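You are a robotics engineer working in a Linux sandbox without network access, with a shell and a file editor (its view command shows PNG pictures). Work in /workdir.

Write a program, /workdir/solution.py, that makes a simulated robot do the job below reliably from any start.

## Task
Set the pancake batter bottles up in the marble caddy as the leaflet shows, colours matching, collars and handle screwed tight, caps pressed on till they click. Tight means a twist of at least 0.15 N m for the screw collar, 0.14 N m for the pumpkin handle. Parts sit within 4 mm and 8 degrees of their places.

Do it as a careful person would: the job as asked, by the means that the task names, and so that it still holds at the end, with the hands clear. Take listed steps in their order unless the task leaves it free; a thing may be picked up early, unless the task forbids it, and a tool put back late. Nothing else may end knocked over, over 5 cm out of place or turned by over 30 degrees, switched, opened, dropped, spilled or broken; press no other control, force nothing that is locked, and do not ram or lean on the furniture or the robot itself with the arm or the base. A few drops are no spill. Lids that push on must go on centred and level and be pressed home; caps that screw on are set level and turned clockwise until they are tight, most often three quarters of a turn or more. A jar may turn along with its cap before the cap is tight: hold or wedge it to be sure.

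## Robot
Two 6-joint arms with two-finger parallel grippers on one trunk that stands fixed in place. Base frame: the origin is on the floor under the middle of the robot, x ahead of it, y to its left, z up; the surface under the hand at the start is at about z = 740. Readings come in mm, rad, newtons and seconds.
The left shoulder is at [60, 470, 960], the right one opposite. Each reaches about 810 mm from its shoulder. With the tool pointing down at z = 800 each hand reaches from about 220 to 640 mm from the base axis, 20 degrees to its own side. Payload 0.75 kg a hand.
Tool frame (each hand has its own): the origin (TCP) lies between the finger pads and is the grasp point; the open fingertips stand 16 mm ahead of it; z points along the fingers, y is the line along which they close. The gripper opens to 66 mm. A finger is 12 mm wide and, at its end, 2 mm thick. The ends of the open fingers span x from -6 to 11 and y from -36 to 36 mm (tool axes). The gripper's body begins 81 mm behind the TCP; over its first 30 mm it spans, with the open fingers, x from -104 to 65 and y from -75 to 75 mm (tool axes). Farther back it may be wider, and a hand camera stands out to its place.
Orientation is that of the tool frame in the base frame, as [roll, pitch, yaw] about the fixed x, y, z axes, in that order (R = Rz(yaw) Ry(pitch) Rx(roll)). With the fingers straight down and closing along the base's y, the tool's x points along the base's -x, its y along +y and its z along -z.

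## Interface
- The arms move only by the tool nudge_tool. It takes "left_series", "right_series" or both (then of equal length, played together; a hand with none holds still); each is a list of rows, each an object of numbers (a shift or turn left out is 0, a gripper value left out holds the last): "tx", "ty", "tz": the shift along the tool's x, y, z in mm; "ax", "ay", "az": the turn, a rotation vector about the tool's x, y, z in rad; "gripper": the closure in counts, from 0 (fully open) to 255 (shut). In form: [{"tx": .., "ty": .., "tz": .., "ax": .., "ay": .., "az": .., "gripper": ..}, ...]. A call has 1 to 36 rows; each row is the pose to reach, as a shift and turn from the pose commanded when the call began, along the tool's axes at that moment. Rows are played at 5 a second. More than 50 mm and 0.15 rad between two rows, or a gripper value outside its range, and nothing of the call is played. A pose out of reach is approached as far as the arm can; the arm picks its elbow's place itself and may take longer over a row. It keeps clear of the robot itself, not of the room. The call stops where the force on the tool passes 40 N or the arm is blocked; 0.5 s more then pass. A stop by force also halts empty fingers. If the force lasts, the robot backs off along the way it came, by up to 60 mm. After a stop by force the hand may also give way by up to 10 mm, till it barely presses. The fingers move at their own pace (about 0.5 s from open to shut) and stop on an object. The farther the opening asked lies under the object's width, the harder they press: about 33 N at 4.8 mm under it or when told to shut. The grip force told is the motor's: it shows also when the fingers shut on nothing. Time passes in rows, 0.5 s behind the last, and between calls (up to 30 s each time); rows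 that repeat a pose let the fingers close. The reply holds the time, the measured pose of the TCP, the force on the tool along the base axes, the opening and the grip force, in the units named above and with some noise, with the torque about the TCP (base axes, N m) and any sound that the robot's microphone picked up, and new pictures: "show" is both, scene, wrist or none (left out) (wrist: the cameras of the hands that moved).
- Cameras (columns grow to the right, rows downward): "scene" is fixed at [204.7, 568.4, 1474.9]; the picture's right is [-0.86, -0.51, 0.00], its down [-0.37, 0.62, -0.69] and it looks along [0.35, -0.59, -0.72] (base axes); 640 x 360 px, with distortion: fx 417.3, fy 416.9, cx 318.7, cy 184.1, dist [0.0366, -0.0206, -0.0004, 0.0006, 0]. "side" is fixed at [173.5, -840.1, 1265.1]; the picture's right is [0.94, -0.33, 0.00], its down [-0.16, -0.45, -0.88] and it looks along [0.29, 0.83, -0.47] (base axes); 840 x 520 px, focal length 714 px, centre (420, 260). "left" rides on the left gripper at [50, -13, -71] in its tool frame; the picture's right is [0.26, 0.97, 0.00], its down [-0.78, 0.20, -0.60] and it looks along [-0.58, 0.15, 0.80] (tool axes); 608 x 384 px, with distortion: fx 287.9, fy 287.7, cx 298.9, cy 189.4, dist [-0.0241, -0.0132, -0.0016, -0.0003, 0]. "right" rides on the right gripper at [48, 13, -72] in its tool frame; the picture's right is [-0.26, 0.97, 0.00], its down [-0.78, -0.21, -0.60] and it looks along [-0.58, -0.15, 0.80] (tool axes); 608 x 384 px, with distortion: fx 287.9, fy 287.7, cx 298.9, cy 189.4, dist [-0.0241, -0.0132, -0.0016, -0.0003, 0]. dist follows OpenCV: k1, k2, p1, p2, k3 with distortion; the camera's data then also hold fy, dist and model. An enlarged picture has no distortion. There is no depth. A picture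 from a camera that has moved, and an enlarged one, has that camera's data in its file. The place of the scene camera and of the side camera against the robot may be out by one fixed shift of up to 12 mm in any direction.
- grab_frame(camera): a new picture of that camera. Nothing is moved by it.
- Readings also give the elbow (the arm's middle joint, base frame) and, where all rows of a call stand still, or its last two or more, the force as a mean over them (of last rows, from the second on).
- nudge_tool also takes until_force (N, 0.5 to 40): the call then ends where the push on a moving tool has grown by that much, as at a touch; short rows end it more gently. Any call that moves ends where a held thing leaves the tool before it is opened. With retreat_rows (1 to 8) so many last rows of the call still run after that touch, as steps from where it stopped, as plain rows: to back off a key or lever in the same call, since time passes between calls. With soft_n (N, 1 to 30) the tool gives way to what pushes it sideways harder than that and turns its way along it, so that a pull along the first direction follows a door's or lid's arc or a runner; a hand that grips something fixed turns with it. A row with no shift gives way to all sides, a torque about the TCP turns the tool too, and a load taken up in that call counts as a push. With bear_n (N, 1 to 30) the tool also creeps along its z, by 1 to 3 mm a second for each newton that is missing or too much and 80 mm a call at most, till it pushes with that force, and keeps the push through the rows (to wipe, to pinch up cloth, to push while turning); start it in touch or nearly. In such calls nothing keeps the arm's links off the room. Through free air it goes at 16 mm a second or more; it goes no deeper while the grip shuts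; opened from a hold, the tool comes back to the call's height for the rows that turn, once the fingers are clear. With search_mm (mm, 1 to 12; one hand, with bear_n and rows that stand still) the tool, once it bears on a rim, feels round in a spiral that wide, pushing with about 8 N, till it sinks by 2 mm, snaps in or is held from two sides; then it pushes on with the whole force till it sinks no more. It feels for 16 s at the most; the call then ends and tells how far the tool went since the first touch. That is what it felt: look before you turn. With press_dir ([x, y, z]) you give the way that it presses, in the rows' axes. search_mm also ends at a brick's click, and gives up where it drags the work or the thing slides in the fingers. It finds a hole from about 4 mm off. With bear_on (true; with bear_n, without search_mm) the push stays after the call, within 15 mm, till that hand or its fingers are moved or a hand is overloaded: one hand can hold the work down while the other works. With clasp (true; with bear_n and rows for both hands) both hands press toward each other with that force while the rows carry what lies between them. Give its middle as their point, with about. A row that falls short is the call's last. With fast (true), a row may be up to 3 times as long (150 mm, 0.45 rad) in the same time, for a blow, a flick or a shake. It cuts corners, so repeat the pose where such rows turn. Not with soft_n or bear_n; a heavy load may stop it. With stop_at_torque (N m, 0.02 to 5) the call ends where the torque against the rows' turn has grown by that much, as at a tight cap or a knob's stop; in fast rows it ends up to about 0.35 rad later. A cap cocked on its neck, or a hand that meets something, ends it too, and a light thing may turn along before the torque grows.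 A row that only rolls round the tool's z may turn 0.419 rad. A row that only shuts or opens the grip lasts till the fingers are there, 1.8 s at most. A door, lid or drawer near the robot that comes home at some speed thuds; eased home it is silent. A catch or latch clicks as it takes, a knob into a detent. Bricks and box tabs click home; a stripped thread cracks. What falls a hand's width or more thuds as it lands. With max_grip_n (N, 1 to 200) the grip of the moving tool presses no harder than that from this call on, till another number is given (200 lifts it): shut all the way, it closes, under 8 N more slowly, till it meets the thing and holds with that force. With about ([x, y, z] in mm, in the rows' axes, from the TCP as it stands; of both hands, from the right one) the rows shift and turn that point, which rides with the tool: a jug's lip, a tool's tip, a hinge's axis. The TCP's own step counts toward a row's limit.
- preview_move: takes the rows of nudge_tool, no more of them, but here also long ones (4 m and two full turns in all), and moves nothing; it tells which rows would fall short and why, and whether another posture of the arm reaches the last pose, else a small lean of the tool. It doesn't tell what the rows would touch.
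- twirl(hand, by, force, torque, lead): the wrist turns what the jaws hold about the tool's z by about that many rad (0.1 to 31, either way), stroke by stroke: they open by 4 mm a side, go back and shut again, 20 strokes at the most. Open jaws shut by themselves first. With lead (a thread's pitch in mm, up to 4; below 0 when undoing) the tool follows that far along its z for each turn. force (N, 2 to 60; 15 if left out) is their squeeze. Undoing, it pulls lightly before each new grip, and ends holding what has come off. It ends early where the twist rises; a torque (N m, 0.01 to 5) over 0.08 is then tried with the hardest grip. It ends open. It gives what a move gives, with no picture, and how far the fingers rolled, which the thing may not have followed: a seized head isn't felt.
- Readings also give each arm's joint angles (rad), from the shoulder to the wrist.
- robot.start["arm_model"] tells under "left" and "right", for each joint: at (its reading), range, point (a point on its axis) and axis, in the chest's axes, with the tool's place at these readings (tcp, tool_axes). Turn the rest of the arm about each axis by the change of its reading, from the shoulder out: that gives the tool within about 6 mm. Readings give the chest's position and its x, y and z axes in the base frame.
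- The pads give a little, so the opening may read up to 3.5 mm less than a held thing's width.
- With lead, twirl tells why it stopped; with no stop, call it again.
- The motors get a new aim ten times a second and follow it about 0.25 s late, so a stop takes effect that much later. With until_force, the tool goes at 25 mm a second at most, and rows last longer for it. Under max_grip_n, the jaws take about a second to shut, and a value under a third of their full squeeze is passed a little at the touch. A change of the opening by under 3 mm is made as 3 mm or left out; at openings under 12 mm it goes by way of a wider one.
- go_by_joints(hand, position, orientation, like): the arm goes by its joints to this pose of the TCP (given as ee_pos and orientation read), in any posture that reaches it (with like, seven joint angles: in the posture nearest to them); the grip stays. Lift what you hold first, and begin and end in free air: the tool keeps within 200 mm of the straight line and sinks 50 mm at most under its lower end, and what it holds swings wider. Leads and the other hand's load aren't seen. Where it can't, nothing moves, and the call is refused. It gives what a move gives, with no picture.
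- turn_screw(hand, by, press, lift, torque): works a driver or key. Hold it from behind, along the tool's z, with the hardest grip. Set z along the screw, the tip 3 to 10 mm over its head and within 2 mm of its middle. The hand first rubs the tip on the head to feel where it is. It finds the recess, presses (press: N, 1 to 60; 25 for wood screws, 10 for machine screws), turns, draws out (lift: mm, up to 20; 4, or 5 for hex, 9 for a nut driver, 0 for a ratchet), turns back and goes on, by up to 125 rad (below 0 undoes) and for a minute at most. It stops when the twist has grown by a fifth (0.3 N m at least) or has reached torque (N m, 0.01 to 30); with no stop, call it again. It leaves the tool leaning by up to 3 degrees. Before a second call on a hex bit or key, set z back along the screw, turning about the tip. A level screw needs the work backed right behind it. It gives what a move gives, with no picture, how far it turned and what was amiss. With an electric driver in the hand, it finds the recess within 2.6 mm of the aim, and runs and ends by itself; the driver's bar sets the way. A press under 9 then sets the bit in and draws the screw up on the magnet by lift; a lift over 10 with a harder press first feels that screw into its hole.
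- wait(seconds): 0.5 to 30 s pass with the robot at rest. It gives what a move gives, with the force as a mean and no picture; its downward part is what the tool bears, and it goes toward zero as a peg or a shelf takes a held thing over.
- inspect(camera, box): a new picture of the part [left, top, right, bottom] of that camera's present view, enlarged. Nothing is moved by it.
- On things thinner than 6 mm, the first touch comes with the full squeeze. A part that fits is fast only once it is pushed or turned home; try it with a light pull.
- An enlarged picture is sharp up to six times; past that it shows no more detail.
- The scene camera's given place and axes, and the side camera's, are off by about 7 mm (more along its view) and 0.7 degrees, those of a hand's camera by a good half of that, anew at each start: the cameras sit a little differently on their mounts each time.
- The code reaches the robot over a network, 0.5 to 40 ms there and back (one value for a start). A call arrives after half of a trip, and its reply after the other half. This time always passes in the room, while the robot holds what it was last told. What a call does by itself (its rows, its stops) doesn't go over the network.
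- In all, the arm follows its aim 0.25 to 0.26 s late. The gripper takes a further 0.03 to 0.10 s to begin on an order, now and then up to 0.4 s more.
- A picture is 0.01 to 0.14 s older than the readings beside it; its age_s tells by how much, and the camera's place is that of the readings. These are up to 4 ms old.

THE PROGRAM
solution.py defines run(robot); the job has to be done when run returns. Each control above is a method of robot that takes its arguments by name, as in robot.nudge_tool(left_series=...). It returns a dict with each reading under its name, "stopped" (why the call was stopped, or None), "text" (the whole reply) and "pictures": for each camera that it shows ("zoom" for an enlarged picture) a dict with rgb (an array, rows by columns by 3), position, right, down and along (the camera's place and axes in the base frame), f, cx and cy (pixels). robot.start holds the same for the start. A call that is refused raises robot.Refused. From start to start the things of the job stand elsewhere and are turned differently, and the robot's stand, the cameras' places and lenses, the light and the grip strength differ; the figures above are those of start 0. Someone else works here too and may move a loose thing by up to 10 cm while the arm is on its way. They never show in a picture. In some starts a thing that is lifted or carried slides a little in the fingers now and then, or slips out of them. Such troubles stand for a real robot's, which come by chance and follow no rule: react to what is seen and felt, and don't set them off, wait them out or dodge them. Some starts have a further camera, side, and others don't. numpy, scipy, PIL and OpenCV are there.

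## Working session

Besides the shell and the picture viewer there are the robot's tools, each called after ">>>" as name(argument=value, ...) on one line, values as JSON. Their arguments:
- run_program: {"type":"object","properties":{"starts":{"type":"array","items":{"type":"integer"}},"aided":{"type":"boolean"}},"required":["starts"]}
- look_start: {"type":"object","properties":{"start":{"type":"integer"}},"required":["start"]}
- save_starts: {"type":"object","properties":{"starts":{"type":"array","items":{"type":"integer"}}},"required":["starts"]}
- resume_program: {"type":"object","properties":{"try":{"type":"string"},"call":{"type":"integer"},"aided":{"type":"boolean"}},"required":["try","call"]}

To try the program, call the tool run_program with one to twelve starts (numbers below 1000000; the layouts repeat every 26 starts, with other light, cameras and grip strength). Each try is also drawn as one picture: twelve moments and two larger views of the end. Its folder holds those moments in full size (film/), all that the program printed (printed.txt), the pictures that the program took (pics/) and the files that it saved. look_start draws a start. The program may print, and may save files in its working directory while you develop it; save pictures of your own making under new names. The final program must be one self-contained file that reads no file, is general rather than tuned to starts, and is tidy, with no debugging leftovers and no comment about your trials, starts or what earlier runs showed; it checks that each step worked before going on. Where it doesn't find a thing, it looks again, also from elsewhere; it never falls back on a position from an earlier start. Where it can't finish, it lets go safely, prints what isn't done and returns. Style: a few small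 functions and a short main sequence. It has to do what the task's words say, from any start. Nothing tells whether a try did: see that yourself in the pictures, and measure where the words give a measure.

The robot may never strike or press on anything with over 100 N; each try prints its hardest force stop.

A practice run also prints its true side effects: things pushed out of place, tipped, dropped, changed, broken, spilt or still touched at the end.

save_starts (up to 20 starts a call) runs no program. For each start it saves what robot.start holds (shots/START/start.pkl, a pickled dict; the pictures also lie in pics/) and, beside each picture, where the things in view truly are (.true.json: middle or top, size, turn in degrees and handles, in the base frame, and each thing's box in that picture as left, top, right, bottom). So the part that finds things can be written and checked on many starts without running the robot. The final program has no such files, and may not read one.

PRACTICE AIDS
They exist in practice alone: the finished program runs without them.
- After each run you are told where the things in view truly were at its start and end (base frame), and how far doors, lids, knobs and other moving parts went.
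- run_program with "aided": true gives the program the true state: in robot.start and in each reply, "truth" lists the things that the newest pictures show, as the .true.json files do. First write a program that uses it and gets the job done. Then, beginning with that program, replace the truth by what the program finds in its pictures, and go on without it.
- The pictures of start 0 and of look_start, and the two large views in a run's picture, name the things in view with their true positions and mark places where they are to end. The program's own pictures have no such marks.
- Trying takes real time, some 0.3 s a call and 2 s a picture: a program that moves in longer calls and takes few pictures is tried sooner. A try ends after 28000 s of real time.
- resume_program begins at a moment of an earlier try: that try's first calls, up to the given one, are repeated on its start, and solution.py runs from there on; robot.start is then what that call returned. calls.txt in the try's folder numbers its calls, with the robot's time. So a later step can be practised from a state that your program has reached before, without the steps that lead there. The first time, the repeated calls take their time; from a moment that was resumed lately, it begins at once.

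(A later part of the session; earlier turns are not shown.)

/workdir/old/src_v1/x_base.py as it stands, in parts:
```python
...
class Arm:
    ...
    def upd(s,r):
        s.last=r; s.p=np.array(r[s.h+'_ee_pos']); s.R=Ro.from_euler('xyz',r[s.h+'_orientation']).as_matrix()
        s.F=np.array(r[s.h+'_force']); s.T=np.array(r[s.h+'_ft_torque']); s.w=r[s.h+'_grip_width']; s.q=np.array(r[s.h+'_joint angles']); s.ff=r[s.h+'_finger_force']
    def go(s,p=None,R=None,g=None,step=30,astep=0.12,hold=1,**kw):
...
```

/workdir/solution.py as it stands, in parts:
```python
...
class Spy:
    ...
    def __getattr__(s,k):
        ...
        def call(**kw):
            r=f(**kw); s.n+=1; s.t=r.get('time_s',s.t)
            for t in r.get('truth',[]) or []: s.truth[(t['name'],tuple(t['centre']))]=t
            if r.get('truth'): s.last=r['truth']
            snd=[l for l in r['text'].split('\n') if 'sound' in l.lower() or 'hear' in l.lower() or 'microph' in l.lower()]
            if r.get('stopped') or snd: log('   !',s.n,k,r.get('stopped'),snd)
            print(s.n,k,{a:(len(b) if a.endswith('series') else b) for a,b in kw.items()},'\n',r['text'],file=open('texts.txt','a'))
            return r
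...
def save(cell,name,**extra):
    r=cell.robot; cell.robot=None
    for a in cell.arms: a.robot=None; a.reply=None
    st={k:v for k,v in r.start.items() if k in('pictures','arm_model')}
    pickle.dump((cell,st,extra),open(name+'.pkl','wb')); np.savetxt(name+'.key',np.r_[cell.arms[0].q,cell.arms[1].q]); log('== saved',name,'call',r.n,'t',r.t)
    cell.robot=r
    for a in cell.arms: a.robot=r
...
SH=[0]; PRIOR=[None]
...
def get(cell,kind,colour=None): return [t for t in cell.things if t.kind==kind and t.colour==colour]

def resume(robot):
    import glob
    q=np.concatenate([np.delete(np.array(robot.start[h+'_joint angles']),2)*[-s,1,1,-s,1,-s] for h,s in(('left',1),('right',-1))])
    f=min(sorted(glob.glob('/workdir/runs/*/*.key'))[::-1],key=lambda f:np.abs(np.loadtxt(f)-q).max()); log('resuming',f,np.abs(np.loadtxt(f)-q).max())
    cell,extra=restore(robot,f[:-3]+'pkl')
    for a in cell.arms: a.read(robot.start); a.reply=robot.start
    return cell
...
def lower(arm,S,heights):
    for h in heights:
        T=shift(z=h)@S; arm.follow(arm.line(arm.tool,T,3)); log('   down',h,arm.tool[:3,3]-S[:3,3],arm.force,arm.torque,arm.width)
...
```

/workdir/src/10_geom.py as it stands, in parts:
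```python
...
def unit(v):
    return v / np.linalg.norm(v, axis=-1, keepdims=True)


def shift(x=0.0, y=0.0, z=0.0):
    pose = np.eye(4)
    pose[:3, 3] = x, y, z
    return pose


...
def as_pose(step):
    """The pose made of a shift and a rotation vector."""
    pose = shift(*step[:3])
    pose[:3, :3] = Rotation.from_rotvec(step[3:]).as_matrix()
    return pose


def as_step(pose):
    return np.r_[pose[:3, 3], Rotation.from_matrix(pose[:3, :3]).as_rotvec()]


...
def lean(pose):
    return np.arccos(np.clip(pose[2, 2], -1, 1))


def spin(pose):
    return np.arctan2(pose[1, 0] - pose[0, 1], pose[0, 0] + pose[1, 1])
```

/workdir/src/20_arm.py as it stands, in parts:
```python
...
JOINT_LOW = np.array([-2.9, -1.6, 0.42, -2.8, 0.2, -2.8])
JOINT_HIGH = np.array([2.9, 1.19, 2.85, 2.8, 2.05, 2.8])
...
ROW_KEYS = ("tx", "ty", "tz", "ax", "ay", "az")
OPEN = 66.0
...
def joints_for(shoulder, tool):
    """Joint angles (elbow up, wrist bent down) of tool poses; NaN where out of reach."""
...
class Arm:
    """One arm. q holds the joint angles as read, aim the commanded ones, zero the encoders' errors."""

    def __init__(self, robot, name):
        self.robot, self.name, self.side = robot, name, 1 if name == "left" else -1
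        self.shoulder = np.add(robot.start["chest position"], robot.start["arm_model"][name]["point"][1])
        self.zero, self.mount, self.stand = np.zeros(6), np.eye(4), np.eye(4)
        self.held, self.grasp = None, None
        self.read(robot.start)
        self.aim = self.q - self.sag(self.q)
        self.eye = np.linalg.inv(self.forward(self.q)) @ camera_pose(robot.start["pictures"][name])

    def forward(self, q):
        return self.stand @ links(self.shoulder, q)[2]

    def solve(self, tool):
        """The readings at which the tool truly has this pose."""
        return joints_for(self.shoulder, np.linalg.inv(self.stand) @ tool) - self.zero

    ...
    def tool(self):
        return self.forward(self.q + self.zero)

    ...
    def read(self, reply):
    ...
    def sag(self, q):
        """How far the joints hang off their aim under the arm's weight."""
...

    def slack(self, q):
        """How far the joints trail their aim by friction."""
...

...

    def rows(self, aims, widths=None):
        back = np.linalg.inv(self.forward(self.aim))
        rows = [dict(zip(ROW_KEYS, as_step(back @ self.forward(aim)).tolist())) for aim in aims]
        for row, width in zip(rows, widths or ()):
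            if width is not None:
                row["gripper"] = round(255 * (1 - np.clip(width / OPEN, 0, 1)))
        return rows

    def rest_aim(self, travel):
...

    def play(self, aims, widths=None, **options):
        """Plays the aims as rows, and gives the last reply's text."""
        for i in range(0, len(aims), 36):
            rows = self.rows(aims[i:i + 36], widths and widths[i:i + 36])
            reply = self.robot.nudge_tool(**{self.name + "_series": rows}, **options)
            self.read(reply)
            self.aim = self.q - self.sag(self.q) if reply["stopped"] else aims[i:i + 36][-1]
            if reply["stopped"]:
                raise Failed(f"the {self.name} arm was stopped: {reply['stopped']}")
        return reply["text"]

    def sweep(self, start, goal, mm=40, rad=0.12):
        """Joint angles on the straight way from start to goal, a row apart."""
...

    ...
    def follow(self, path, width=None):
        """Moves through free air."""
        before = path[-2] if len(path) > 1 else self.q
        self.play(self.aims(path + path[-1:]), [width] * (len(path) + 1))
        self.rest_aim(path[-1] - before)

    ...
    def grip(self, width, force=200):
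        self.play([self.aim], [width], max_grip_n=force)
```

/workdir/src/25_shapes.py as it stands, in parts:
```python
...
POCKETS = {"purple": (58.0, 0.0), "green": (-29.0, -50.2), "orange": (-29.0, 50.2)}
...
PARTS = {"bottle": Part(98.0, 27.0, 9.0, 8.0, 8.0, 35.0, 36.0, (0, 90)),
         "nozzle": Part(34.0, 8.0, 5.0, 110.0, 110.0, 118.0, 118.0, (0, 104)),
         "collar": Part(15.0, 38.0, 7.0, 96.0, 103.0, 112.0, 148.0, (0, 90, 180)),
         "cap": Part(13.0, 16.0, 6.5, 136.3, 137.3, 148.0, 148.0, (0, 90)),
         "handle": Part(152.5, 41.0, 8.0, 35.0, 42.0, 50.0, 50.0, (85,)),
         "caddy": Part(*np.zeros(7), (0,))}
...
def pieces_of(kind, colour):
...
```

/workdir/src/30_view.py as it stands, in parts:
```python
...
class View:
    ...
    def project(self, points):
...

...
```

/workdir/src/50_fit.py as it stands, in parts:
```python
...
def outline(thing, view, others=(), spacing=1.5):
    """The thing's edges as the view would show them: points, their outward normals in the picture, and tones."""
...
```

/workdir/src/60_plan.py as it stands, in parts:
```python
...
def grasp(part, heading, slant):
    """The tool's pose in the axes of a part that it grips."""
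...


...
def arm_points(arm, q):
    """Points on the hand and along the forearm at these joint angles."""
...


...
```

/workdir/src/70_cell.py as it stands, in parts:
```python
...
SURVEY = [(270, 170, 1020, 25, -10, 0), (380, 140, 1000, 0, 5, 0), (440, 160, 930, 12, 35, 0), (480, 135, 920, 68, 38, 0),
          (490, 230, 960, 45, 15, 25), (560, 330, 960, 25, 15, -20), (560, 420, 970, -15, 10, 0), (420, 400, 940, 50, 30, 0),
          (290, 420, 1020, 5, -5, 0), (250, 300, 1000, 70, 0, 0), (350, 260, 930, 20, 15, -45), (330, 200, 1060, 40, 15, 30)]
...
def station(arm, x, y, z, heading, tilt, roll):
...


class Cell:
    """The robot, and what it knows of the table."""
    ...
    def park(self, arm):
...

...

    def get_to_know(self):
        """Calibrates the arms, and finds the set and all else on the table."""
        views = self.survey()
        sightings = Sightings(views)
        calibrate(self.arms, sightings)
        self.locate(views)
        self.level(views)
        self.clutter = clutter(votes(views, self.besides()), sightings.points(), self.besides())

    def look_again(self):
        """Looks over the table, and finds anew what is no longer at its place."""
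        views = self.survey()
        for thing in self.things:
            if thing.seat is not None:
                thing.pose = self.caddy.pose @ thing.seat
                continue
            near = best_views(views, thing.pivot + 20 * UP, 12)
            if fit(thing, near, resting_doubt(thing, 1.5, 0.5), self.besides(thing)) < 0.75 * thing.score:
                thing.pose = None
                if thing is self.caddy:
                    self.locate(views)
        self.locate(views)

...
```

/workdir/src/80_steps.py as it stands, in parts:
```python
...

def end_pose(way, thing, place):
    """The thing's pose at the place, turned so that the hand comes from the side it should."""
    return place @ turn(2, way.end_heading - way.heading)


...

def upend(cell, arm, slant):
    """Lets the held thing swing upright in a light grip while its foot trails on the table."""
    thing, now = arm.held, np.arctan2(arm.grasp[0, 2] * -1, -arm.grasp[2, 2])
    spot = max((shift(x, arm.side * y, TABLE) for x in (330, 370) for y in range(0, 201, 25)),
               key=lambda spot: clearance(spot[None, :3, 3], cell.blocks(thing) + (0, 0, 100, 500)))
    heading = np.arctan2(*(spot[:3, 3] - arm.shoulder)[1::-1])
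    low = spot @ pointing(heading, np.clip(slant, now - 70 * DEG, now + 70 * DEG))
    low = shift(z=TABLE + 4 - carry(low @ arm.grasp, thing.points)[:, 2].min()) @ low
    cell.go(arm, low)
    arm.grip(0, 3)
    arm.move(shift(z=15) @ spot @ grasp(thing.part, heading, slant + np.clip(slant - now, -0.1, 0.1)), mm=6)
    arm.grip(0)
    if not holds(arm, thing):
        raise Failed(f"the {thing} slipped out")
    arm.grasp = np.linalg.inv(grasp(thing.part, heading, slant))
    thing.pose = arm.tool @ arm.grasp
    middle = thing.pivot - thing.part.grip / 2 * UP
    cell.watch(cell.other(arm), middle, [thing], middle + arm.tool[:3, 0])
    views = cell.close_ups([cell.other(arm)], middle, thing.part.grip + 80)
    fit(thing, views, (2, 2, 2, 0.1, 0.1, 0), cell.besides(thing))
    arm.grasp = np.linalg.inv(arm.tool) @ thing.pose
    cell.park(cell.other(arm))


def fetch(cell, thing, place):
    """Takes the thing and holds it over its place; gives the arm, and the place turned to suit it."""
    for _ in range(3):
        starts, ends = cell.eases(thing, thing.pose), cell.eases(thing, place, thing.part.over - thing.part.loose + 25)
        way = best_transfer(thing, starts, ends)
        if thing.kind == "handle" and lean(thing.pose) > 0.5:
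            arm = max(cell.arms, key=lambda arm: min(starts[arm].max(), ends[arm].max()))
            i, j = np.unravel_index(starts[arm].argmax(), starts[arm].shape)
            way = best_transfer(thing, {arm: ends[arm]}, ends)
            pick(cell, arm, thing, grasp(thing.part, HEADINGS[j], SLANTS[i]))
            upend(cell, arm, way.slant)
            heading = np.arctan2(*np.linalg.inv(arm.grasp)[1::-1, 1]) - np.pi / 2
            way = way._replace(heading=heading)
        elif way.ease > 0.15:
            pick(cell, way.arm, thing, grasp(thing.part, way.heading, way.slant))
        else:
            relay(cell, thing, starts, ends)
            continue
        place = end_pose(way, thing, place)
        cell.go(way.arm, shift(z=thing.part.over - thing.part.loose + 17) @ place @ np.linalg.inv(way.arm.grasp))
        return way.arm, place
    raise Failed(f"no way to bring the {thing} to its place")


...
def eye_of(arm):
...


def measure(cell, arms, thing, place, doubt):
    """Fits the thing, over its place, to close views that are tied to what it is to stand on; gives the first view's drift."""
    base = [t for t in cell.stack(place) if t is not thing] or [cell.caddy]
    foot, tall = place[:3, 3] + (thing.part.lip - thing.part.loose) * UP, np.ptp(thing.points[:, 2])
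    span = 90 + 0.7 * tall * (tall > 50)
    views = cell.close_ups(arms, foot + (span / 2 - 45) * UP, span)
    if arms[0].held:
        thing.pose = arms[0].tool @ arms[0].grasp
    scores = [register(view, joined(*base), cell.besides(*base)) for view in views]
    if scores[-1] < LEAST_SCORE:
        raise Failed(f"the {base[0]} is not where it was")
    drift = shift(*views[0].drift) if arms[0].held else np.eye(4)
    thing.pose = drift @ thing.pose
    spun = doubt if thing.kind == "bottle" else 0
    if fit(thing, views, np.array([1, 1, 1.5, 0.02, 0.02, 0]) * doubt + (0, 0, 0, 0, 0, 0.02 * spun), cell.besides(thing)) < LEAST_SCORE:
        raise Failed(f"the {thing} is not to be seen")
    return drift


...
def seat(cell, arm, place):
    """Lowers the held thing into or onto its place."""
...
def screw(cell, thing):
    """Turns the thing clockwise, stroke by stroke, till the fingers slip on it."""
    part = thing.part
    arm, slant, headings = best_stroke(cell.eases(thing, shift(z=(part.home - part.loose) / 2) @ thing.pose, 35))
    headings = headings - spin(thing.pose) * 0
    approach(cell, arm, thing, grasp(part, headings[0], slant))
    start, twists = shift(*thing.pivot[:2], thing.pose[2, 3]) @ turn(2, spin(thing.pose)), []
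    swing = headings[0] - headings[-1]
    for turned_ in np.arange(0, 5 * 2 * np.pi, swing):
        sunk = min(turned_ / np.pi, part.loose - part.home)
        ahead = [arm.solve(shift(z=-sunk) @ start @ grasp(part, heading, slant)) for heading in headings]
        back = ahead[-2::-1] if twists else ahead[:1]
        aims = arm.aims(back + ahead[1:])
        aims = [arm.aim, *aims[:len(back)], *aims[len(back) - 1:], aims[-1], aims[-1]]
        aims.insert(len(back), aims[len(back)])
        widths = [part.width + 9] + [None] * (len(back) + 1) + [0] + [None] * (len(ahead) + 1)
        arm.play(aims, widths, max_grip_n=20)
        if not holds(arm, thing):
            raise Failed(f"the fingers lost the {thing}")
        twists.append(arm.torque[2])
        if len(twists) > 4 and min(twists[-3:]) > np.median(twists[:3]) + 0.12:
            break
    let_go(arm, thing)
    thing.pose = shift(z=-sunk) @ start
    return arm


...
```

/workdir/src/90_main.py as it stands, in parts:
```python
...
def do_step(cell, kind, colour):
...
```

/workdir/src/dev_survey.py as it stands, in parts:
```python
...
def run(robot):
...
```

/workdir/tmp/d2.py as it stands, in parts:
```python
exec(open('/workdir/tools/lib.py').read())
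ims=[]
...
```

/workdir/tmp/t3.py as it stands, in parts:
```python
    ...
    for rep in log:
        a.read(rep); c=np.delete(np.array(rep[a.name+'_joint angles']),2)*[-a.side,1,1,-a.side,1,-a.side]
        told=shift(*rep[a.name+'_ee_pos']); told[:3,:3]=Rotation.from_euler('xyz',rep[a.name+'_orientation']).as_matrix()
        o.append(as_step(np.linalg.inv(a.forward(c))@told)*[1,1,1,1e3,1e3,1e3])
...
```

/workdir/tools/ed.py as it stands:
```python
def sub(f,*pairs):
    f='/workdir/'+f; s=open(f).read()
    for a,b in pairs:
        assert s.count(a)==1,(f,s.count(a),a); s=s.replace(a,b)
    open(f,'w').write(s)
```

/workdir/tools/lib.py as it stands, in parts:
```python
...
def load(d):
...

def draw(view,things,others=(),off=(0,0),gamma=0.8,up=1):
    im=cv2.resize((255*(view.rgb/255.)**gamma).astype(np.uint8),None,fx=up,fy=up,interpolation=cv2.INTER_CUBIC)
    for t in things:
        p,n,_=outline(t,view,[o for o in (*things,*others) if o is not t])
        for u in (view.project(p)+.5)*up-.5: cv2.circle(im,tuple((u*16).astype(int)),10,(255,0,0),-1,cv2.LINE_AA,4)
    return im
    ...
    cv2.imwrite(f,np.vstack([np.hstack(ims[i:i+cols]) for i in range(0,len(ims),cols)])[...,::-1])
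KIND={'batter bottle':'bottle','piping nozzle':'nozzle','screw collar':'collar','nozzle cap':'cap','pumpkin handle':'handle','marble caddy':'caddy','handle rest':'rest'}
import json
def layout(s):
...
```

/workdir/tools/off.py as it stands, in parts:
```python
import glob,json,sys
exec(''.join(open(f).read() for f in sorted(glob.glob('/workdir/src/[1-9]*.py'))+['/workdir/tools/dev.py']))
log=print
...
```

```bash
cd /workdir && cp tools/dev.py old/dev_v1.py && python3 - <<'E'
exec(open('tools/ed.py').read())
sub('src/20_arm.py',
('''        """Moves through free air."""
        before = path[-2] if len(path) > 1 else self.q
        self.play(self.aims(path + path[-1:]), [width] * (len(path) + 1))
''','''        """Moves through free air, with the fingers first set to the width if one is given."""
        before = path[-2] if len(path) > 1 else self.q
        self.play([self.aim] * (width is not None) + self.aims(path + path[-1:]), width)
'''),
('''    def rows(self, aims, widths=None):
        back = np.linalg.inv(self.forward(self.aim))
        rows = [dict(zip(ROW_KEYS, as_step(back @ self.forward(aim)).tolist())) for aim in aims]
        for row, width in zip(rows, widths or ()):
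            if width is not None:
                row["gripper"] = round(255 * (1 - np.clip(width / OPEN, 0, 1)))
        return rows
''','''    def rows(self, aims, width=None):
        back = np.linalg.inv(self.forward(self.aim))
        grip = {} if width is None else {"gripper": round(255 * (1 - width / OPEN))}
        return [dict(zip(ROW_KEYS, as_step(back @ self.forward(aim)).tolist()), **grip) for aim in aims]
'''),
('''    def play(self, aims, widths=None, **options):''','''    def play(self, aims, width=None, **options):'''),
('''            rows = self.rows(aims[i:i + 36], widths and widths[i:i + 36])
            reply = self.robot.nudge_tool(**{self.name + "_series": rows}, **options)
''','''            reply = self.robot.nudge_tool(**{self.name + "_series": self.rows(aims[i:i + 36], width)}, **options)
'''),
('''self.play([self.aim], [width], max_grip_n=force)''','''self.play([self.aim], width, max_grip_n=force)'''),
)
sub('src/80_steps.py',
('''    headings = headings - spin(thing.pose) * 0
''',''),
('''        ahead = [arm.solve(shift(z=-sunk) @ start @ grasp(part, heading, slant)) for heading in headings]
        back = ahead[-2::-1] if twists else ahead[:1]
        aims = arm.aims(back + ahead[1:])
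        aims = [arm.aim, *aims[:len(back)], *aims[len(back) - 1:], aims[-1], aims[-1]]
        aims.insert(len(back), aims[len(back)])
        widths = [part.width + 9] + [None] * (len(back) + 1) + [0] + [None] * (len(ahead) + 1)
        arm.play(aims, widths, max_grip_n=20)
''','''        path = list(arm.solve(shift(z=-sunk) @ start @ grasp(part, headings, slant)))
        if twists:
            arm.follow(path[-2::-1], part.width + 9)
        arm.play([arm.aim] + arm.aims(path[1:] + path[-1:] * 3), 0, max_grip_n=20)
'''),
('''def upend(cell, arm, slant):''','''def upend(cell, way):'''),
('''    thing, now = arm.held, np.arctan2(arm.grasp[0, 2] * -1, -arm.grasp[2, 2])
''','''    arm, thing, slant = way.arm, way.arm.held, way.slant
    now = np.arctan2(-arm.grasp[0, 2], -arm.grasp[2, 2])
'''),
('''    arm.grasp = np.linalg.inv(grasp(thing.part, heading, slant))
''','''    arm.grasp = np.linalg.inv(grasp(thing.part, way.heading, slant))
'''),
('''            upend(cell, arm, way.slant)
            heading = np.arctan2(*np.linalg.inv(arm.grasp)[1::-1, 1]) - np.pi / 2
            way = way._replace(heading=heading)
''','''            upend(cell, way)
'''),
)
E
cat > tools/dev.py <<'E'


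# ================================================================ development wrappers (never in the final file)
import pickle, time, os, copy, sys, types, glob, traceback, functools
np.set_printoptions(precision=2, suppress=True, linewidth=190)
_m=sys.modules['devmod']=types.ModuleType('devmod')
for _c in(Cell,Arm,Thing,Piece,View): _c.__module__='devmod'; setattr(_m,_c.__name__,_c)
D6=np.array([1,1,1,57.3,57.3,57.3]); DEPTH=[0]; CELL_=[None]; SH=[0]; QUIET=[0]
def log(*a): print(' '*DEPTH[0],*a, file=open('log.txt','a'))
KIND={'batter bottle':'bottle','piping nozzle':'nozzle','screw collar':'collar','nozzle cap':'cap','pumpkin handle':'handle','marble caddy':'caddy'}
class Spy:
    def __init__(s,robot): s.r=robot; s.start=robot.start; s.Refused=robot.Refused; s.n=0; s.last=[]; s.t=0
    def __getattr__(s,k):
        if k.startswith('__'): raise AttributeError(k)
        f=getattr(s.r,k)
        def call(**kw):
            r=f(**kw); s.n+=1; s.t=r.get('time_s',s.t)
            if r.get('truth'): s.last=r['truth']
            snd=[l for l in r['text'].split('\n') if 'heard' in l.lower()]
            if r.get('stopped') or snd: log('   !',s.n,k,r.get('stopped'),snd)
            print(s.n,k,{a:(len(b) if a.endswith('series') else b) for a,b in kw.items()},'\n',r['text'],file=open('texts.txt','a'))
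            return r
        return call
def dump(obj,path,cell):
    r=cell.robot; cell.robot=None
    for a in cell.arms: a.robot=None
    pickle.dump(obj,open(path,'wb')); cell.robot=r
    for a in cell.arms: a.robot=r
def save(cell,name):
    r=cell.robot; st={k:v for k,v in r.start.items() if k in('pictures','arm_model')}; name=f'c{r.n:04}_{name}'
    dump((cell,st,r.n),name+'.pkl',cell); np.savetxt(name+'.key',np.r_[cell.arms[0].q,cell.arms[1].q]); log('== saved',name,'t',round(r.t),'cpu',round(time.process_time()))
def restore(robot,path):
    cell,st,n=pickle.load(open(path,'rb')); r=Spy(robot); r.start=st; r.n=n; cell.robot=r
    for a in cell.arms: a.robot=r
    for t in cell.things: t.pieces=pieces_of(t.kind,t.colour); t.part=PARTS[t.kind]
    CELL_[0]=cell; return cell
def resume(robot):
    q=np.concatenate([np.delete(np.array(robot.start[h+'_joint angles']),2)*[-s,1,1,-s,1,-s] for h,s in(('left',1),('right',-1))])
    only=open('/workdir/tmp/resume_from').read().split() if os.path.exists('/workdir/tmp/resume_from') else ['*']
    f=min(sorted(glob.glob(f'/workdir/runs/{only[0]}*.key'))[::-1],key=lambda f:np.abs(np.loadtxt(f)-q).max()); log('resuming',f,np.abs(np.loadtxt(f)-q).max())
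    cell=restore(robot,f[:-3]+'pkl')
    for a in cell.arms: a.read(robot.start)
    return cell
def draw(view,things,others=(),gamma=0.8):
    im=(255*(view.rgb/255.)**gamma).astype(np.uint8)
    for i,t in enumerate(things):
        p,n,_=outline(t,view,[o for o in (*things,*others) if o is not t])
        for u in view.project(p): cv2.circle(im,tuple((u*16).astype(int).tolist()),12,(255,0,0) if i==0 else (0,255,255),-1,cv2.LINE_AA,4)
    return im
def name_of(x):
    if isinstance(x,Arm): return x.name
    if isinstance(x,Transfer): return f'[{x.arm.name} ease {x.ease:.2f} slant {np.degrees(x.slant):.0f} h {np.degrees(x.heading):.0f}>{np.degrees(x.end_heading):.0f}]'
    if isinstance(x,(Thing,str,int)): return str(x)
    if isinstance(x,float): return f'{x:.2f}'
    if isinstance(x,np.ndarray) and x.shape==(4,4): return str(x[:3,3].round())
    return ''
def wrap(owner,name):
    def deco(g):
        f=globals()[name] if owner is None else getattr(owner,name)
        w=lambda *a,**k:g(f,*a,**k)
        globals().__setitem__(name,w) if owner is None else setattr(owner,name,w)
    return deco
def traced(name):
    def g(f,*a,**k):
        r=CELL_[0].robot; log(f'{name} #{r.n} t{r.t:.0f}',*[s for s in map(name_of,a) if s]); DEPTH[0]+=1
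        try: return f(*a,**k)
        except Exception as e:
            if not hasattr(e,'told'): e.told=1; log('FAILED',repr(e))
            raise
        finally: DEPTH[0]-=1
    return g
for _n in 'set_up pick relay set_down upend seat press screw check recover let_go'.split():
    if _n in globals(): wrap(None,_n)(traced(_n))
for _n in 'look_again'.split(): wrap(Cell,_n)(traced(_n))
@wrap(Cell,'__init__')
def _(f,s,robot): f(s,Spy(robot)); CELL_[0]=s
@wrap(Cell,'survey')
def _(f,s):
    v=f(s); dump((s,v),f'survey{s.robot.n:04}.dat',s); return v
@wrap(Cell,'get_to_know')
def _(f,s):
    f(s); log('zero',*[np.degrees(a.zero) for a in s.arms],'stand',as_step(s.arms[0].stand)*D6,'clutter',len(s.clutter))
    for t in s.things: log(t,t.pose[:3,3].round(),f'lean {np.degrees(lean(t.pose)):.0f} score {t.score:.2f}')
@wrap(Cell,'watch')
def _(f,s,arm,point,*a):
    f(s,arm,point,*a); d=eye_of(arm)-point; log(f'watch az {np.degrees(np.arctan2(d[1],d[0])):.0f} el {np.degrees(np.arcsin(unit(d)[2])):.0f} far {np.linalg.norm(d):.0f}')
@wrap(None,'find')
def _(f,t,*a):
    QUIET[0]+=1; r=f(t,*a); QUIET[0]-=1
    if DEPTH[0]: log('found',t,t.pose[:3,3].round(),f'lean {np.degrees(lean(t.pose)):.0f} score {r:.2f}')
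    return r
BASE=[]
@wrap(None,'register')
def _(f,v,t,o):
    QUIET[0]+=1; r=f(v,t,o); QUIET[0]-=1; BASE[:]=[t]; v.note=f'{v.arm.name[0]} {v.drift.round(1)} {r:.2f}'; return r
@wrap(None,'fit')
def _(f,t,views,doubt,others=()):
    if QUIET[0]: return f(t,views,doubt,others)
    P,p=t.pose,t.pivot; r=f(t,views,doubt,others); SH[0]+=1; c=CELL_[0]; tag=f'v{c.robot.n:04}_{t.kind}'
    log('fit',t,f'{r:.2f} pivot',t.pivot-p,'turn',np.degrees(as_step(t.pose@np.linalg.inv(P))[3:]),*[getattr(v,'note','') for v in views if len(views)<4],tag if len(views)<4 else '')
    if len(views)<4:
        base=BASE if hasattr(views[0],'note') else []; rest=[o for o in others if not(base and np.hypot(*(o.pose-base[0].pose)[:2,3])<15)]
        cv2.imwrite(tag+'.jpg',np.hstack([draw(v,[t,*base],rest) for v in views])[...,::-1],[1,92])
        for v in views: v.blurs={}
        dump((views,t,P,np.array(doubt),list(others),list(base)),tag+'.dat',c)
    return r
@wrap(None,'measure')
def _(f,cell,arms,t,place,*a):
    r=f(cell,arms,t,place,*a); d=t.pose@np.linalg.inv(place); log('  -> off',(t.pose-place)[:3,3],'tilt',np.degrees(as_step(d)[3:])); return r
@wrap(None,'best_stroke')
def _(f,*a):
    r=f(*a); log('stroke',r[0].name,np.degrees(r[1]).round(),np.degrees(r[2][[0,-1]])); return r
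@wrap(None,'end_pose')
def _(f,way,*a): log('way',name_of(way)); return f(way,*a)
@wrap(Arm,'settle')
def _(f,s,goal,*a):
    n=s.robot.n; f(s,goal,*a); log('settle',s.robot.n-n,(s.tool-goal)[:3]@np.r_[s.tip,1],np.degrees(as_step(s.tool@np.linalg.inv(goal))[3:]).round(1))
@wrap(Arm,'play')
def _(f,s,aims,width=None,**k):
    r=f(s,aims,width,**k); who=sys._getframe(2).f_code.co_name
    if who in('dip','press','screw') or (who=='grip' and width==0): log(' ',who,(s.tool@np.r_[s.tip,1])[:3].round(1),'F',s.force,'T',s.torque,'w',s.width,s.squeeze)
    return r
@wrap(None,'do_step')
def _(f,cell,kind,colour):
    save(cell,f'{kind}_{colour}'); return f(cell,kind,colour)
@wrap(None,'run')
def _(f,robot):
    try:
        if robot.start['time_s']>5: return go_on(resume(robot))
        f(robot)
    except Exception: log(traceback.format_exc()); print(traceback.format_exc()[-400:])
    finally: save(CELL_[0],'end')
def go_on(cell):
    for kind,colour in STEPS:
        spot=POCKETS.get(colour,(0,0))
        if not any(t.kind==kind and t.seat is not None and np.allclose(t.seat[:3,3],(*spot,t.part.home)) for t in cell.things): do_step(cell,kind,colour)
    for arm in cell.arms: cell.park(arm)
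E
cat > tools/fake.py <<'E'
"""Kinematic smoke test without vision: fake.py layout..."""
import sys,os,pickle,numpy as np,json,glob,time
os.chdir('/workdir'); exec(open('tools/lib.py').read().replace('def draw','def draw0'))
def fit(t,views,doubt,others=()): return 1.0
def register(v,t,o): return 1.0
def know(s):
    arms,things,blocks=layout(S); s.clutter=blocks
    for t in s.things:
        o=[o for o in things if (o.kind,o.colour)==(t.kind,t.colour)][0]; things.remove(o); t.pose=o.pose; t.score=1
    for a in s.arms: a.follow(a.sweep(a.q,a.solve(station(a,*SURVEY[-1]))))
Cell.get_to_know=know; Cell.look_again=lambda s:None
exec(open('tools/dev.py').read()); dump=lambda *a:None; draw=lambda *a:np.zeros((2,2,3),np.uint8)
class Robot:
    class Refused(Exception): pass
    def __init__(s,start):
        s.start=start; s.t=0; s.arms={h:Arm(s,h) for h in('left','right')}; s.w={'left':66.,'right':66.}; s.tw=0; s.n=0
    def reply(s):
        r={'stopped':None,'text':'','time_s':s.t,'pictures':{}}
        for h,a in s.arms.items():
            T=a.forward(a.q); r[h+'_ee_pos']=T[:3,3]; r[h+'_orientation']=Rotation.from_matrix(T[:3,:3]).as_euler('xyz')
            r[h+'_joint angles']=np.insert(a.q*[-a.side,1,1,-a.side,1,-a.side],2,0); r[h+'_force']=[0,0,0]; r[h+'_ft_torque']=[0,0,.3*(s.tw>5)]; r[h+'_grip_width']=s.w[h]; r[h+'_finger_force']=0
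        return r
    def pic(s,h,box=(0,0,608,384)):
        a=s.arms[h]; C=a.forward(a.q)@a.eye; k=608/(box[2]-box[0])
        return dict(rgb=np.full((384,608,3),128,np.uint8),position=C[:3,3],right=C[:3,0],down=C[:3,1],along=C[:3,2],f=288*k,cx=(299-box[0])*k,cy=(189-box[1])*k)
    def nudge_tool(s,show=None,max_grip_n=None,**kw):
        fr=sys._getframe(); names=[]; thing=None
        while fr: names.append(fr.f_code.co_name); thing=fr.f_locals.get('thing',thing); fr=fr.f_back
        s.tw=s.tw+(max_grip_n==20) if 'screw' in names else 0
        for h,a in s.arms.items():
            rows=kw.get(h+'_series')
            if rows is None: continue
            assert 1<=len(rows)<=36; P=[as_pose(np.array([r.get(k,0) for k in ROW_KEYS])) for r in rows]
            for A,B in zip([np.eye(4)]+P,P):
                st=as_step(np.linalg.inv(A)@B); assert np.linalg.norm(st[:3])<=50 and np.linalg.norm(st[3:])<=.15,st
                aim=joints_for(a.shoulder,a.forward(a.aim)@B); assert not np.isnan(aim).any()
                if (np.minimum(aim-JOINT_LOW,JOINT_HIGH-aim)<-.05).any() and s.n>1: log('LIMIT',aim)
                q=aim+a.sag(a.q); a.q=np.clip(a.q,q-.8*a.slack(q),q+.8*a.slack(q))
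                o=s.arms['left' if h=='right' else 'right']; d=cKDTree(arm_points(o,o.q)).query(arm_points(a,a.q))[0].min()
                if d<40 and s.n>1: log('NEAR',round(d))
            a.aim=aim; s.t+=.5+len(rows)/5
            if 'gripper' in rows[0]: g=rows[0]['gripper']; s.w[h]=66*(1-g/255) if g<255 else thing.part.width-1
        s.n+=1; r=s.reply()
        if 'press' in names: r['text']='heard: snap'
        return r
    def wait(s,seconds): s.t+=seconds; return s.reply()
    def inspect(s,camera,box): return {'text':'','pictures':{'zoom':s.pic(camera,box)}}
_check=check
def check(cell,arm,t,place,h): t.pose=shift(z=h-t.part.loose)@place; _check(cell,arm,t,place,h)
for S in map(int,sys.argv[1:]):
    os.makedirs(f'/workdir/tmp/fake{S}',exist_ok=True); os.chdir(f'/workdir/tmp/fake{S}'); os.system('rm -f *'); t0=time.time()
    r=Robot(pickle.load(open(f'/workdir/shots/{S}/start.pkl','rb'))); run(r); L=open('log.txt').read()
    print(S,'t',round(r.t),'cpu',round(time.time()-t0),{k:L.count(k) for k in('relay','FAILED','LIMIT','NEAR')},flush=True); os.system('rm -f *.jpg *.key')
E
python3 tools/fake.py 7; head -120 tmp/fake7/log.txt | cut -c1-150
```

```text
7 t 889 cpu 14 {'relay': 0, 'FAILED': 0, 'LIMIT': 0, 'NEAR': 4}
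 zero [0. 0. 0. 0. 0. 0.] [0. 0. 0. 0. 0. 0.] stand [0. 0. 0. 0. 0. 0.] clutter 265
 caddy [540.  40. 740.] lean 0 score 1.00
 purple bottle [639. 262. 740.] lean 0 score 1.00
 green bottle [569. 241. 740.] lean 0 score 1.00
 orange bottle [446. 340. 740.] lean 0 score 1.00
 purple collar [ 504. -119.  740.] lean 0 score 1.00
 green collar [ 302. -161.  740.] lean 0 score 1.00
 orange collar [ 475. -321.  740.] lean 0 score 1.00
 purple cap [ 562. -300.  740.] lean 0 score 1.00
 green cap [396. -20. 740.] lean 0 score 1.00
 orange cap [ 560. -176.  740.] lean 0 score 1.00
 handle [382. 247. 747.] lean 85 score 1.00
 nozzle [ 647. -312.  740.] lean 0 score 1.00
 nozzle [ 408. -210.  740.] lean 0 score 1.00
 nozzle [ 648. -169.  740.] lean 0 score 1.00
 == saved c0002_bottle_purple t 6 cpu 1
 set_up #2 t6 purple bottle purple
  pick #2 t6 left purple bottle [ -2.  -2. 105.]
   fit purple bottle 1.00 pivot [0. 0. 0.] turn [0. 0. 0.]  v0006_bottle
   settle 0 [0.6  0.14 1.99] [-0.  -0.2  0. ]
   settle 7 [0.8  0.08 2.57] [-0.1 -0.3  0. ]
     grip [638.3 263.9 847.5] F [0. 0. 0.] T [0. 0. 0.] w 26.0 0.0
  way [left ease 0.87 slant 35 h 40>310]
  seat #18 t27 left [598.  40. 748.]
   watch az -106 el 18 far 210
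   fit purple bottle 1.00 pivot [0. 0. 0.] turn [-0.  0.  0.] l [0. 0. 0.] 1.00 r [0. 0. 0.] 1.00 v0022_bottle
     -> off [ 0.48 -0.58 46.4 ] tilt [-0.08 -0.14 -0.04]
   settle 1 [ 0.68 -0.73  2.66] [-0.1 -0.2 -0. ]
   settle 7 [ 0.64 -0.71  2.58] [-0.1 -0.2 -0. ]
   watch az -121 el 18 far 210
   fit purple bottle 1.00 pivot [0. 0. 0.] turn [0. 0. 0.] l [0. 0. 0.] 1.00 r [0. 0. 0.] 1.00 v0034_bottle
     -> off [ 0.64 -0.71 35.58] tilt [-0.13 -0.21 -0.04]
   settle 8 [-0.06  0.3   2.05] [ 0.1 -0.1 -0.1]
     dip [598.1  40.2 765.9] F [0. 0. 0.] T [0. 0. 0.] w 26.0 0.0
   fit purple bottle 1.00 pivot [0. 0. 0.] turn [-0. -0. -0.] l [0. 0. 0.] 1.00 r [0. 0. 0.] 1.00 v0046_bottle
     -> off [ 0.12  0.24 17.85] tilt [ 0.41  0.27 -0.18]
  let_go #47 t53 left purple bottle
  check #50 t56 left purple bottle [598.  40. 748.] 8.00
   fit purple bottle 1.00 pivot [0. 0. 0.] turn [0. 0. 0.] r [0. 0. 0.] 1.00 v0052_bottle
     -> off [0. 0. 0.] tilt [0. 0. 0.]
 == saved c0052_bottle_green t 57 cpu 2
 set_up #52 t57 green bottle green
  pick #52 t57 left green bottle [  1.  -1. 105.]
   fit green bottle 1.00 pivot [0. 0. 0.] turn [0. 0. 0.]  v0056_bottle
   settle 0 [0.69 0.14 2.06] [-0.1 -0.2  0. ]
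   settle 7 [0.87 0.1  2.37] [-0.1 -0.3  0. ]
     grip [569.1 242.7 847.4] F [0. 0. 0.] T [0. 0. 0.] w 26.0 0.0
  way [left ease 1.06 slant 30 h 135>315]
  seat #68 t79 left [511. -10. 748.]
   watch az -86 el 18 far 210
   fit green bottle 1.00 pivot [0. 0. 0.] turn [ 0. -0. -0.] l [0. 0. 0.] 1.00 r [0. 0. 0.] 1.00 v0072_bottle
     -> off [ 0.57 -0.49 46.4 ] tilt [-0.1  -0.14  0.  ]
   settle 1 [ 0.69 -0.73  2.52] [-0.2 -0.2 -0. ]
   settle 7 [ 0.64 -0.76  2.51] [-0.2 -0.2 -0. ]
   watch az -121 el 18 far 260
   fit green bottle 1.00 pivot [0. 0. 0.] turn [0. 0. 0.] l [0. 0. 0.] 1.00 r [0. 0. 0.] 1.00 v0084_bottle
     -> off [ 0.64 -0.76 35.51] tilt [-0.16 -0.19 -0.05]
   settle 8 [-0.18  0.15  2.06] [ 0. -0. -0.]
     dip [510.9 -10.2 765.8] F [0. 0. 0.] T [0. 0. 0.] w 26.0 0.0
   fit green bottle 1.00 pivot [0. 0. 0.] turn [ 0.  0. -0.] l [0. 0. 0.] 1.00 r [0. 0. 0.] 1.00 v0096_bottle
     -> off [-0.12 -0.05 17.84] tilt [ 0.41  0.35 -0.08]
  let_go #97 t106 left green bottle
  check #100 t109 left green bottle [511. -10. 748.] 8.00
   fit green bottle 1.00 pivot [0. 0. 0.] turn [0. 0. 0.] r [0. 0. 0.] 1.00 v0102_bottle
     -> off [0. 0. 0.] tilt [0. 0. 0.]
 == saved c0102_bottle_orange t 109 cpu 4
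 set_up #102 t109 orange bottle orange
  pick #102 t109 left orange bottle [  0.  -0. 105.]
   fit orange bottle 1.00 pivot [0. 0. 0.] turn [0. 0. 0.]  v0106_bottle
   settle 0 [0.61 0.25 0.91] [ 0.  -0.2  0. ]
   settle 0 [0.79 0.19 1.26] [-0.  -0.2  0. ]
     grip [446.8 340.7 846.5] F [0. 0. 0.] T [0. 0. 0.] w 26.0 0.0
  way [left ease 1.10 slant 20 h 140>320]
  seat #111 t126 left [511.  90. 748.]
   watch az -156 el 18 far 260
   fit orange bottle 1.00 pivot [0. 0. 0.] turn [-0. -0. -0.] l [0. 0. 0.] 1.00 r [0. 0. 0.] 1.00 v0115_bottle
     -> off [ 0.63 -0.2  45.97] tilt [-0.03 -0.15 -0.02]
   settle 1 [ 0.77 -0.53  2.01] [-0.1 -0.2 -0. ]
   settle 7 [ 0.79 -0.56  2.05] [-0.1 -0.2 -0. ]
   watch az -116 el 18 far 320
   fit orange bottle 1.00 pivot [0. 0. 0.] turn [-0. -0.  0.] l [0. 0. 0.] 1.00 r [0. 0. 0.] 1.00 v0127_bottle
     -> off [ 0.79 -0.56 35.05] tilt [-0.12 -0.2  -0.02]
   settle 1 [-0.13  0.22  1.77] [ 0. -0. -0.]
     dip [511.   90.3 765.5] F [0. 0. 0.] T [0. 0. 0.] w 26.0 0.0
   fit orange bottle 1.00 pivot [0. 0. 0.] turn [-0. -0. -0.] l [0. 0. 0.] 1.00 r [0. 0. 0.] 1.00 v0132_bottle
     -> off [-0.04  0.12 17.51] tilt [ 0.45  0.48 -0.02]
  let_go #133 t150 left orange bottle
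  check #136 t153 left orange bottle [511.  90. 748.] 8.00
   fit orange bottle 1.00 pivot [0. 0. 0.] turn [0. 0. 0.] r [0. 0. 0.] 1.00 v0138_bottle
     -> off [0. 0. 0.] tilt [0. 0. 0.]
 == saved c0138_nozzle_purple t 154 cpu 5
 set_up #138 t154 nozzle purple
  pick #138 t154 right nozzle [ 5.  6. 42.]
   fit nozzle 1.00 pivot [0. 0. 0.] turn [0. 0. 0.]  v0142_nozzle
   settle 0 [0.39 0.18 1.68] [ 0.  -0.2  0. ]
   settle 7 [ 0.64 -0.02  1.95] [-0.  -0.2 -0. ]
     grip [ 642.3 -317.8  783.9] F [0. 0. 0.] T [0. 0. 0.] w 7.0 0.0
  way [right ease 0.84 slant 55 h 235>55]
  seat #154 t176 right [598.  40. 850.]
   watch az 126 el 18 far 210
   fit nozzle 1.00 pivot [0. 0. 0.] turn [ 0. -0. -0.] r [0. 0. 0.] 1.00 l [0. 0. 0.] 1.00 v0158_nozzle
     -> off [-0.14  0.55 25.96] tilt [ 0.05 -0.08  0.04]
   settle 1 [-0.13  0.59  1.03] [ 0.1 -0.1  0. ]
   settle 1 [-0.12  0.61  1.07] [ 0.1 -0.1  0. ]
   fit nozzle 1.00 pivot [0. 0. 0.] turn [-0.  0.  0.] r [0. 0. 0.] 1.00 l [0. 0. 0.] 1.00 v0163_nozzle
     -> off [-0.12  0.61 15.07] tilt [ 0.07 -0.07  0.04]
   settle 1 [-0.12 -0.1   0.44] [-0.1  0.  -0.1]
     dip [597.8  39.7 847.4] F [0. 0. 0.] T [0. 0. 0.] w 7.0 0.0
   fit nozzle 1.00 pivot [0. 0. 0.] turn [ 0.  0. -0.] r [0. 0. 0.] 1.00 l [0. 0. 0.] 1.00 v0168_nozzle
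     -> off [-0.23 -0.28 -2.64] tilt [-0.57  0.41 -0.  ]
  let_go #168 t186 right nozzle
  check #171 t189 right nozzle [598.  40. 850.] 110.00
   fit nozzle 1.00 pivot [0. 0. 0.] turn [0. 0. 0.] l [0. 0. 0.] 1.00 v0173_nozzle
     -> off [0. 0. 0.] tilt [0. 0. 0.]
 == saved c0173_nozzle_green t 190 cpu 5
 set_up #173 t190 nozzle green
  pick #173 t190 right nozzle [ 0. -3. 45.]
   fit nozzle 1.00 pivot [0. 0. 0.] turn [ 0.  0. -0.]  v0177_nozzle
   settle 0 [-0.09  0.39  0.47] [ 0.1 -0.   0. ]
   settle 0 [0.02 0.51 0.95] [ 0.1 -0.1  0. ]
```

```bash
cd /workdir && (python3 tools/fake.py $(seq 0 12) > tmp/fa.txt 2>&1 & python3 tools/fake.py $(seq 13 25) > tmp/fb.txt 2>&1; wait); cat tmp/fa.txt tmp/fb.txt | cut -c1-200; grep -h FAILED tmp/fake*/log.txt | sort | uniq -c; grep -B3 NEAR tmp/fake7/log.txt | head -30
```

```text
0 t 883 cpu 15 {'relay': 0, 'FAILED': 0, 'LIMIT': 5, 'NEAR': 0}
green bottle: no place to watch from
", line 1279, in do_step
  File "<string>", line 60, in <lambda>
  File "<string>", line 66, in g
  File "<string>", line 1262, in recover
  File "<string>", line 60, in <lambda>
  File "<string>", line 66, in g
  File "<string>", line 1045, in set_down
  File "<string>", line 886, in go
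  File "<string>", line 843, in route
  File "<string>", line 212, in line
Failed: out of the left arm's reach

1 t 91 cpu 2 {'relay': 0, 'FAILED': 2, 'LIMIT': 0, 'NEAR': 0}
2 t 898 cpu 15 {'relay': 0, 'FAILED': 0, 'LIMIT': 13, 'NEAR': 0}
3 t 983 cpu 22 {'relay': 4, 'FAILED': 0, 'LIMIT': 0, 'NEAR': 9}
4 t 906 cpu 14 {'relay': 0, 'FAILED': 0, 'LIMIT': 8, 'NEAR': 0}
green bottle: no way to bring the green bottle to its place
green bottle: no way to bring the green bottle to its place
green bottle: no way to bring the green bottle to its place
green bottle: no way to bring the green bottle to its place
ambda>
  File "<string>", line 125, in _
  File "<string>", line 1274, in do_step
  File "<string>", line 60, in <lambda>
  File "<string>", line 66, in g
  File "<string>", line 1243, in set_up
  File "<string>", line 1113, in fetch
  File "<string>", line 60, in <lambda>
  File "<string>", line 66, in g
  File "<string>", line 1069, in relay
Failed: no way to bring the green bottle to its place

5 t 68 cpu 6 {'relay': 5, 'FAILED': 4, 'LIMIT': 0, 'NEAR': 0}
6 t 852 cpu 14 {'relay': 0, 'FAILED': 0, 'LIMIT': 23, 'NEAR': 0}
7 t 889 cpu 14 {'relay': 0, 'FAILED': 0, 'LIMIT': 0, 'NEAR': 4}
8 t 869 cpu 14 {'relay': 0, 'FAILED': 0, 'LIMIT': 22, 'NEAR': 0}
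green bottle: no place to watch from
", line 1279, in do_step
  File "<string>", line 60, in <lambda>
  File "<string>", line 66, in g
  File "<string>", line 1262, in recover
  File "<string>", line 60, in <lambda>
  File "<string>", line 66, in g
  File "<string>", line 1045, in set_down
  File "<string>", line 886, in go
  File "<string>", line 843, in route
  File "<string>", line 212, in line
Failed: out of the left arm's reach

9 t 86 cpu 3 {'relay': 0, 'FAILED': 2, 'LIMIT': 0, 'NEAR': 0}
10 t 890 cpu 14 {'relay': 0, 'FAILED': 0, 'LIMIT': 6, 'NEAR': 0}
11 t 899 cpu 15 {'relay': 1, 'FAILED': 0, 'LIMIT': 34, 'NEAR': 0}
12 t 900 cpu 15 {'relay': 0, 'FAILED': 0, 'LIMIT': 0, 'NEAR': 4}
green bottle: no place to watch from
", line 1279, in do_step
  File "<string>", line 60, in <lambda>
  File "<string>", line 66, in g
  File "<string>", line 1262, in recover
  File "<string>", line 60, in <lambda>
  File "<string>", line 66, in g
  File "<string>", line 1045, in set_down
  File "<string>", line 886, in go
  File "<string>", line 843, in route
  File "<string>", line 212, in line
Failed: out of the left arm's reach

13 t 89 cpu 3 {'relay': 0, 'FAILED': 2, 'LIMIT': 0, 'NEAR': 0}
14 t 905 cpu 16 {'relay': 0, 'FAILED': 0, 'LIMIT': 20, 'NEAR': 0}
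15 t 868 cpu 13 {'relay': 0, 'FAILED': 0, 'LIMIT': 15, 'NEAR': 0}
16 t 934 cpu 16 {'relay': 1, 'FAILED': 0, 'LIMIT': 0, 'NEAR': 1}
17 t 872 cpu 14 {'relay': 0, 'FAILED': 0, 'LIMIT': 5, 'NEAR': 0}
green bottle: no way to bring the green bottle to its place
green bottle: no way to bring the green bottle to its place
green bottle: no way to bring the green bottle to its place
green bottle: no way to bring the green bottle to its place
ambda>
  File "<string>", line 125, in _
  File "<string>", line 1274, in do_step
  File "<string>", line 60, in <lambda>
  File "<string>", line 66, in g
  File "<string>", line 1243, in set_up
  File "<string>", line 1113, in fetch
  File "<string>", line 60, in <lambda>
  File "<string>", line 66, in g
  File "<string>", line 1069, in relay
Failed: no way to bring the green bottle to its place

18 t 77 cpu 9 {'relay': 5, 'FAILED': 4, 'LIMIT': 0, 'NEAR': 0}
19 t 869 cpu 14 {'relay': 0, 'FAILED': 0, 'LIMIT': 5, 'NEAR': 0}
20 t 878 cpu 14 {'relay': 0, 'FAILED': 0, 'LIMIT': 6, 'NEAR': 0}
21 t 907 cpu 14 {'relay': 0, 'FAILED': 0, 'LIMIT': 0, 'NEAR': 4}
green bottle: no place to watch from
", line 1279, in do_step
  File "<string>", line 60, in <lambda>
  File "<string>", line 66, in g
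  File "<string>", line 1262, in recover
  File "<string>", line 60, in <lambda>
  File "<string>", line 66, in g
  File "<string>", line 1045, in set_down
  File "<string>", line 886, in go
  File "<string>", line 843, in route
  File "<string>", line 212, in line
Failed: out of the left arm's reach

22 t 90 cpu 2 {'relay': 0, 'FAILED': 2, 'LIMIT': 0, 'NEAR': 0}
23 t 875 cpu 14 {'relay': 0, 'FAILED': 0, 'LIMIT': 6, 'NEAR': 0}
green bottle: no place to watch from
", line 1279, in do_step
  File "<string>", line 60, in <lambda>
  File "<string>", line 66, in g
  File "<string>", line 1262, in recover
  File "<string>", line 60, in <lambda>
  File "<string>", line 66, in g
  File "<string>", line 1045, in set_down
  File "<string>", line 886, in go
  File "<string>", line 843, in route
  File "<string>", line 212, in line
Failed: out of the left arm's reach

24 t 82 cpu 3 {'relay': 0, 'FAILED': 2, 'LIMIT': 0, 'NEAR': 0}
25 t 862 cpu 16 {'relay': 0, 'FAILED': 0, 'LIMIT': 10, 'NEAR': 0}
      5    FAILED Failed("out of the left arm's reach")
      5    FAILED Failed('no place to watch from')
      8    FAILED Failed('no way to bring the green bottle to its place')
     -> off [0. 0. 0.] tilt [0. 0. 0.]
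  screw #581 t797 handle
   stroke left 35.0 [345. 275.]
   NEAR 39
   NEAR 15
   NEAR 29
   NEAR 31
```

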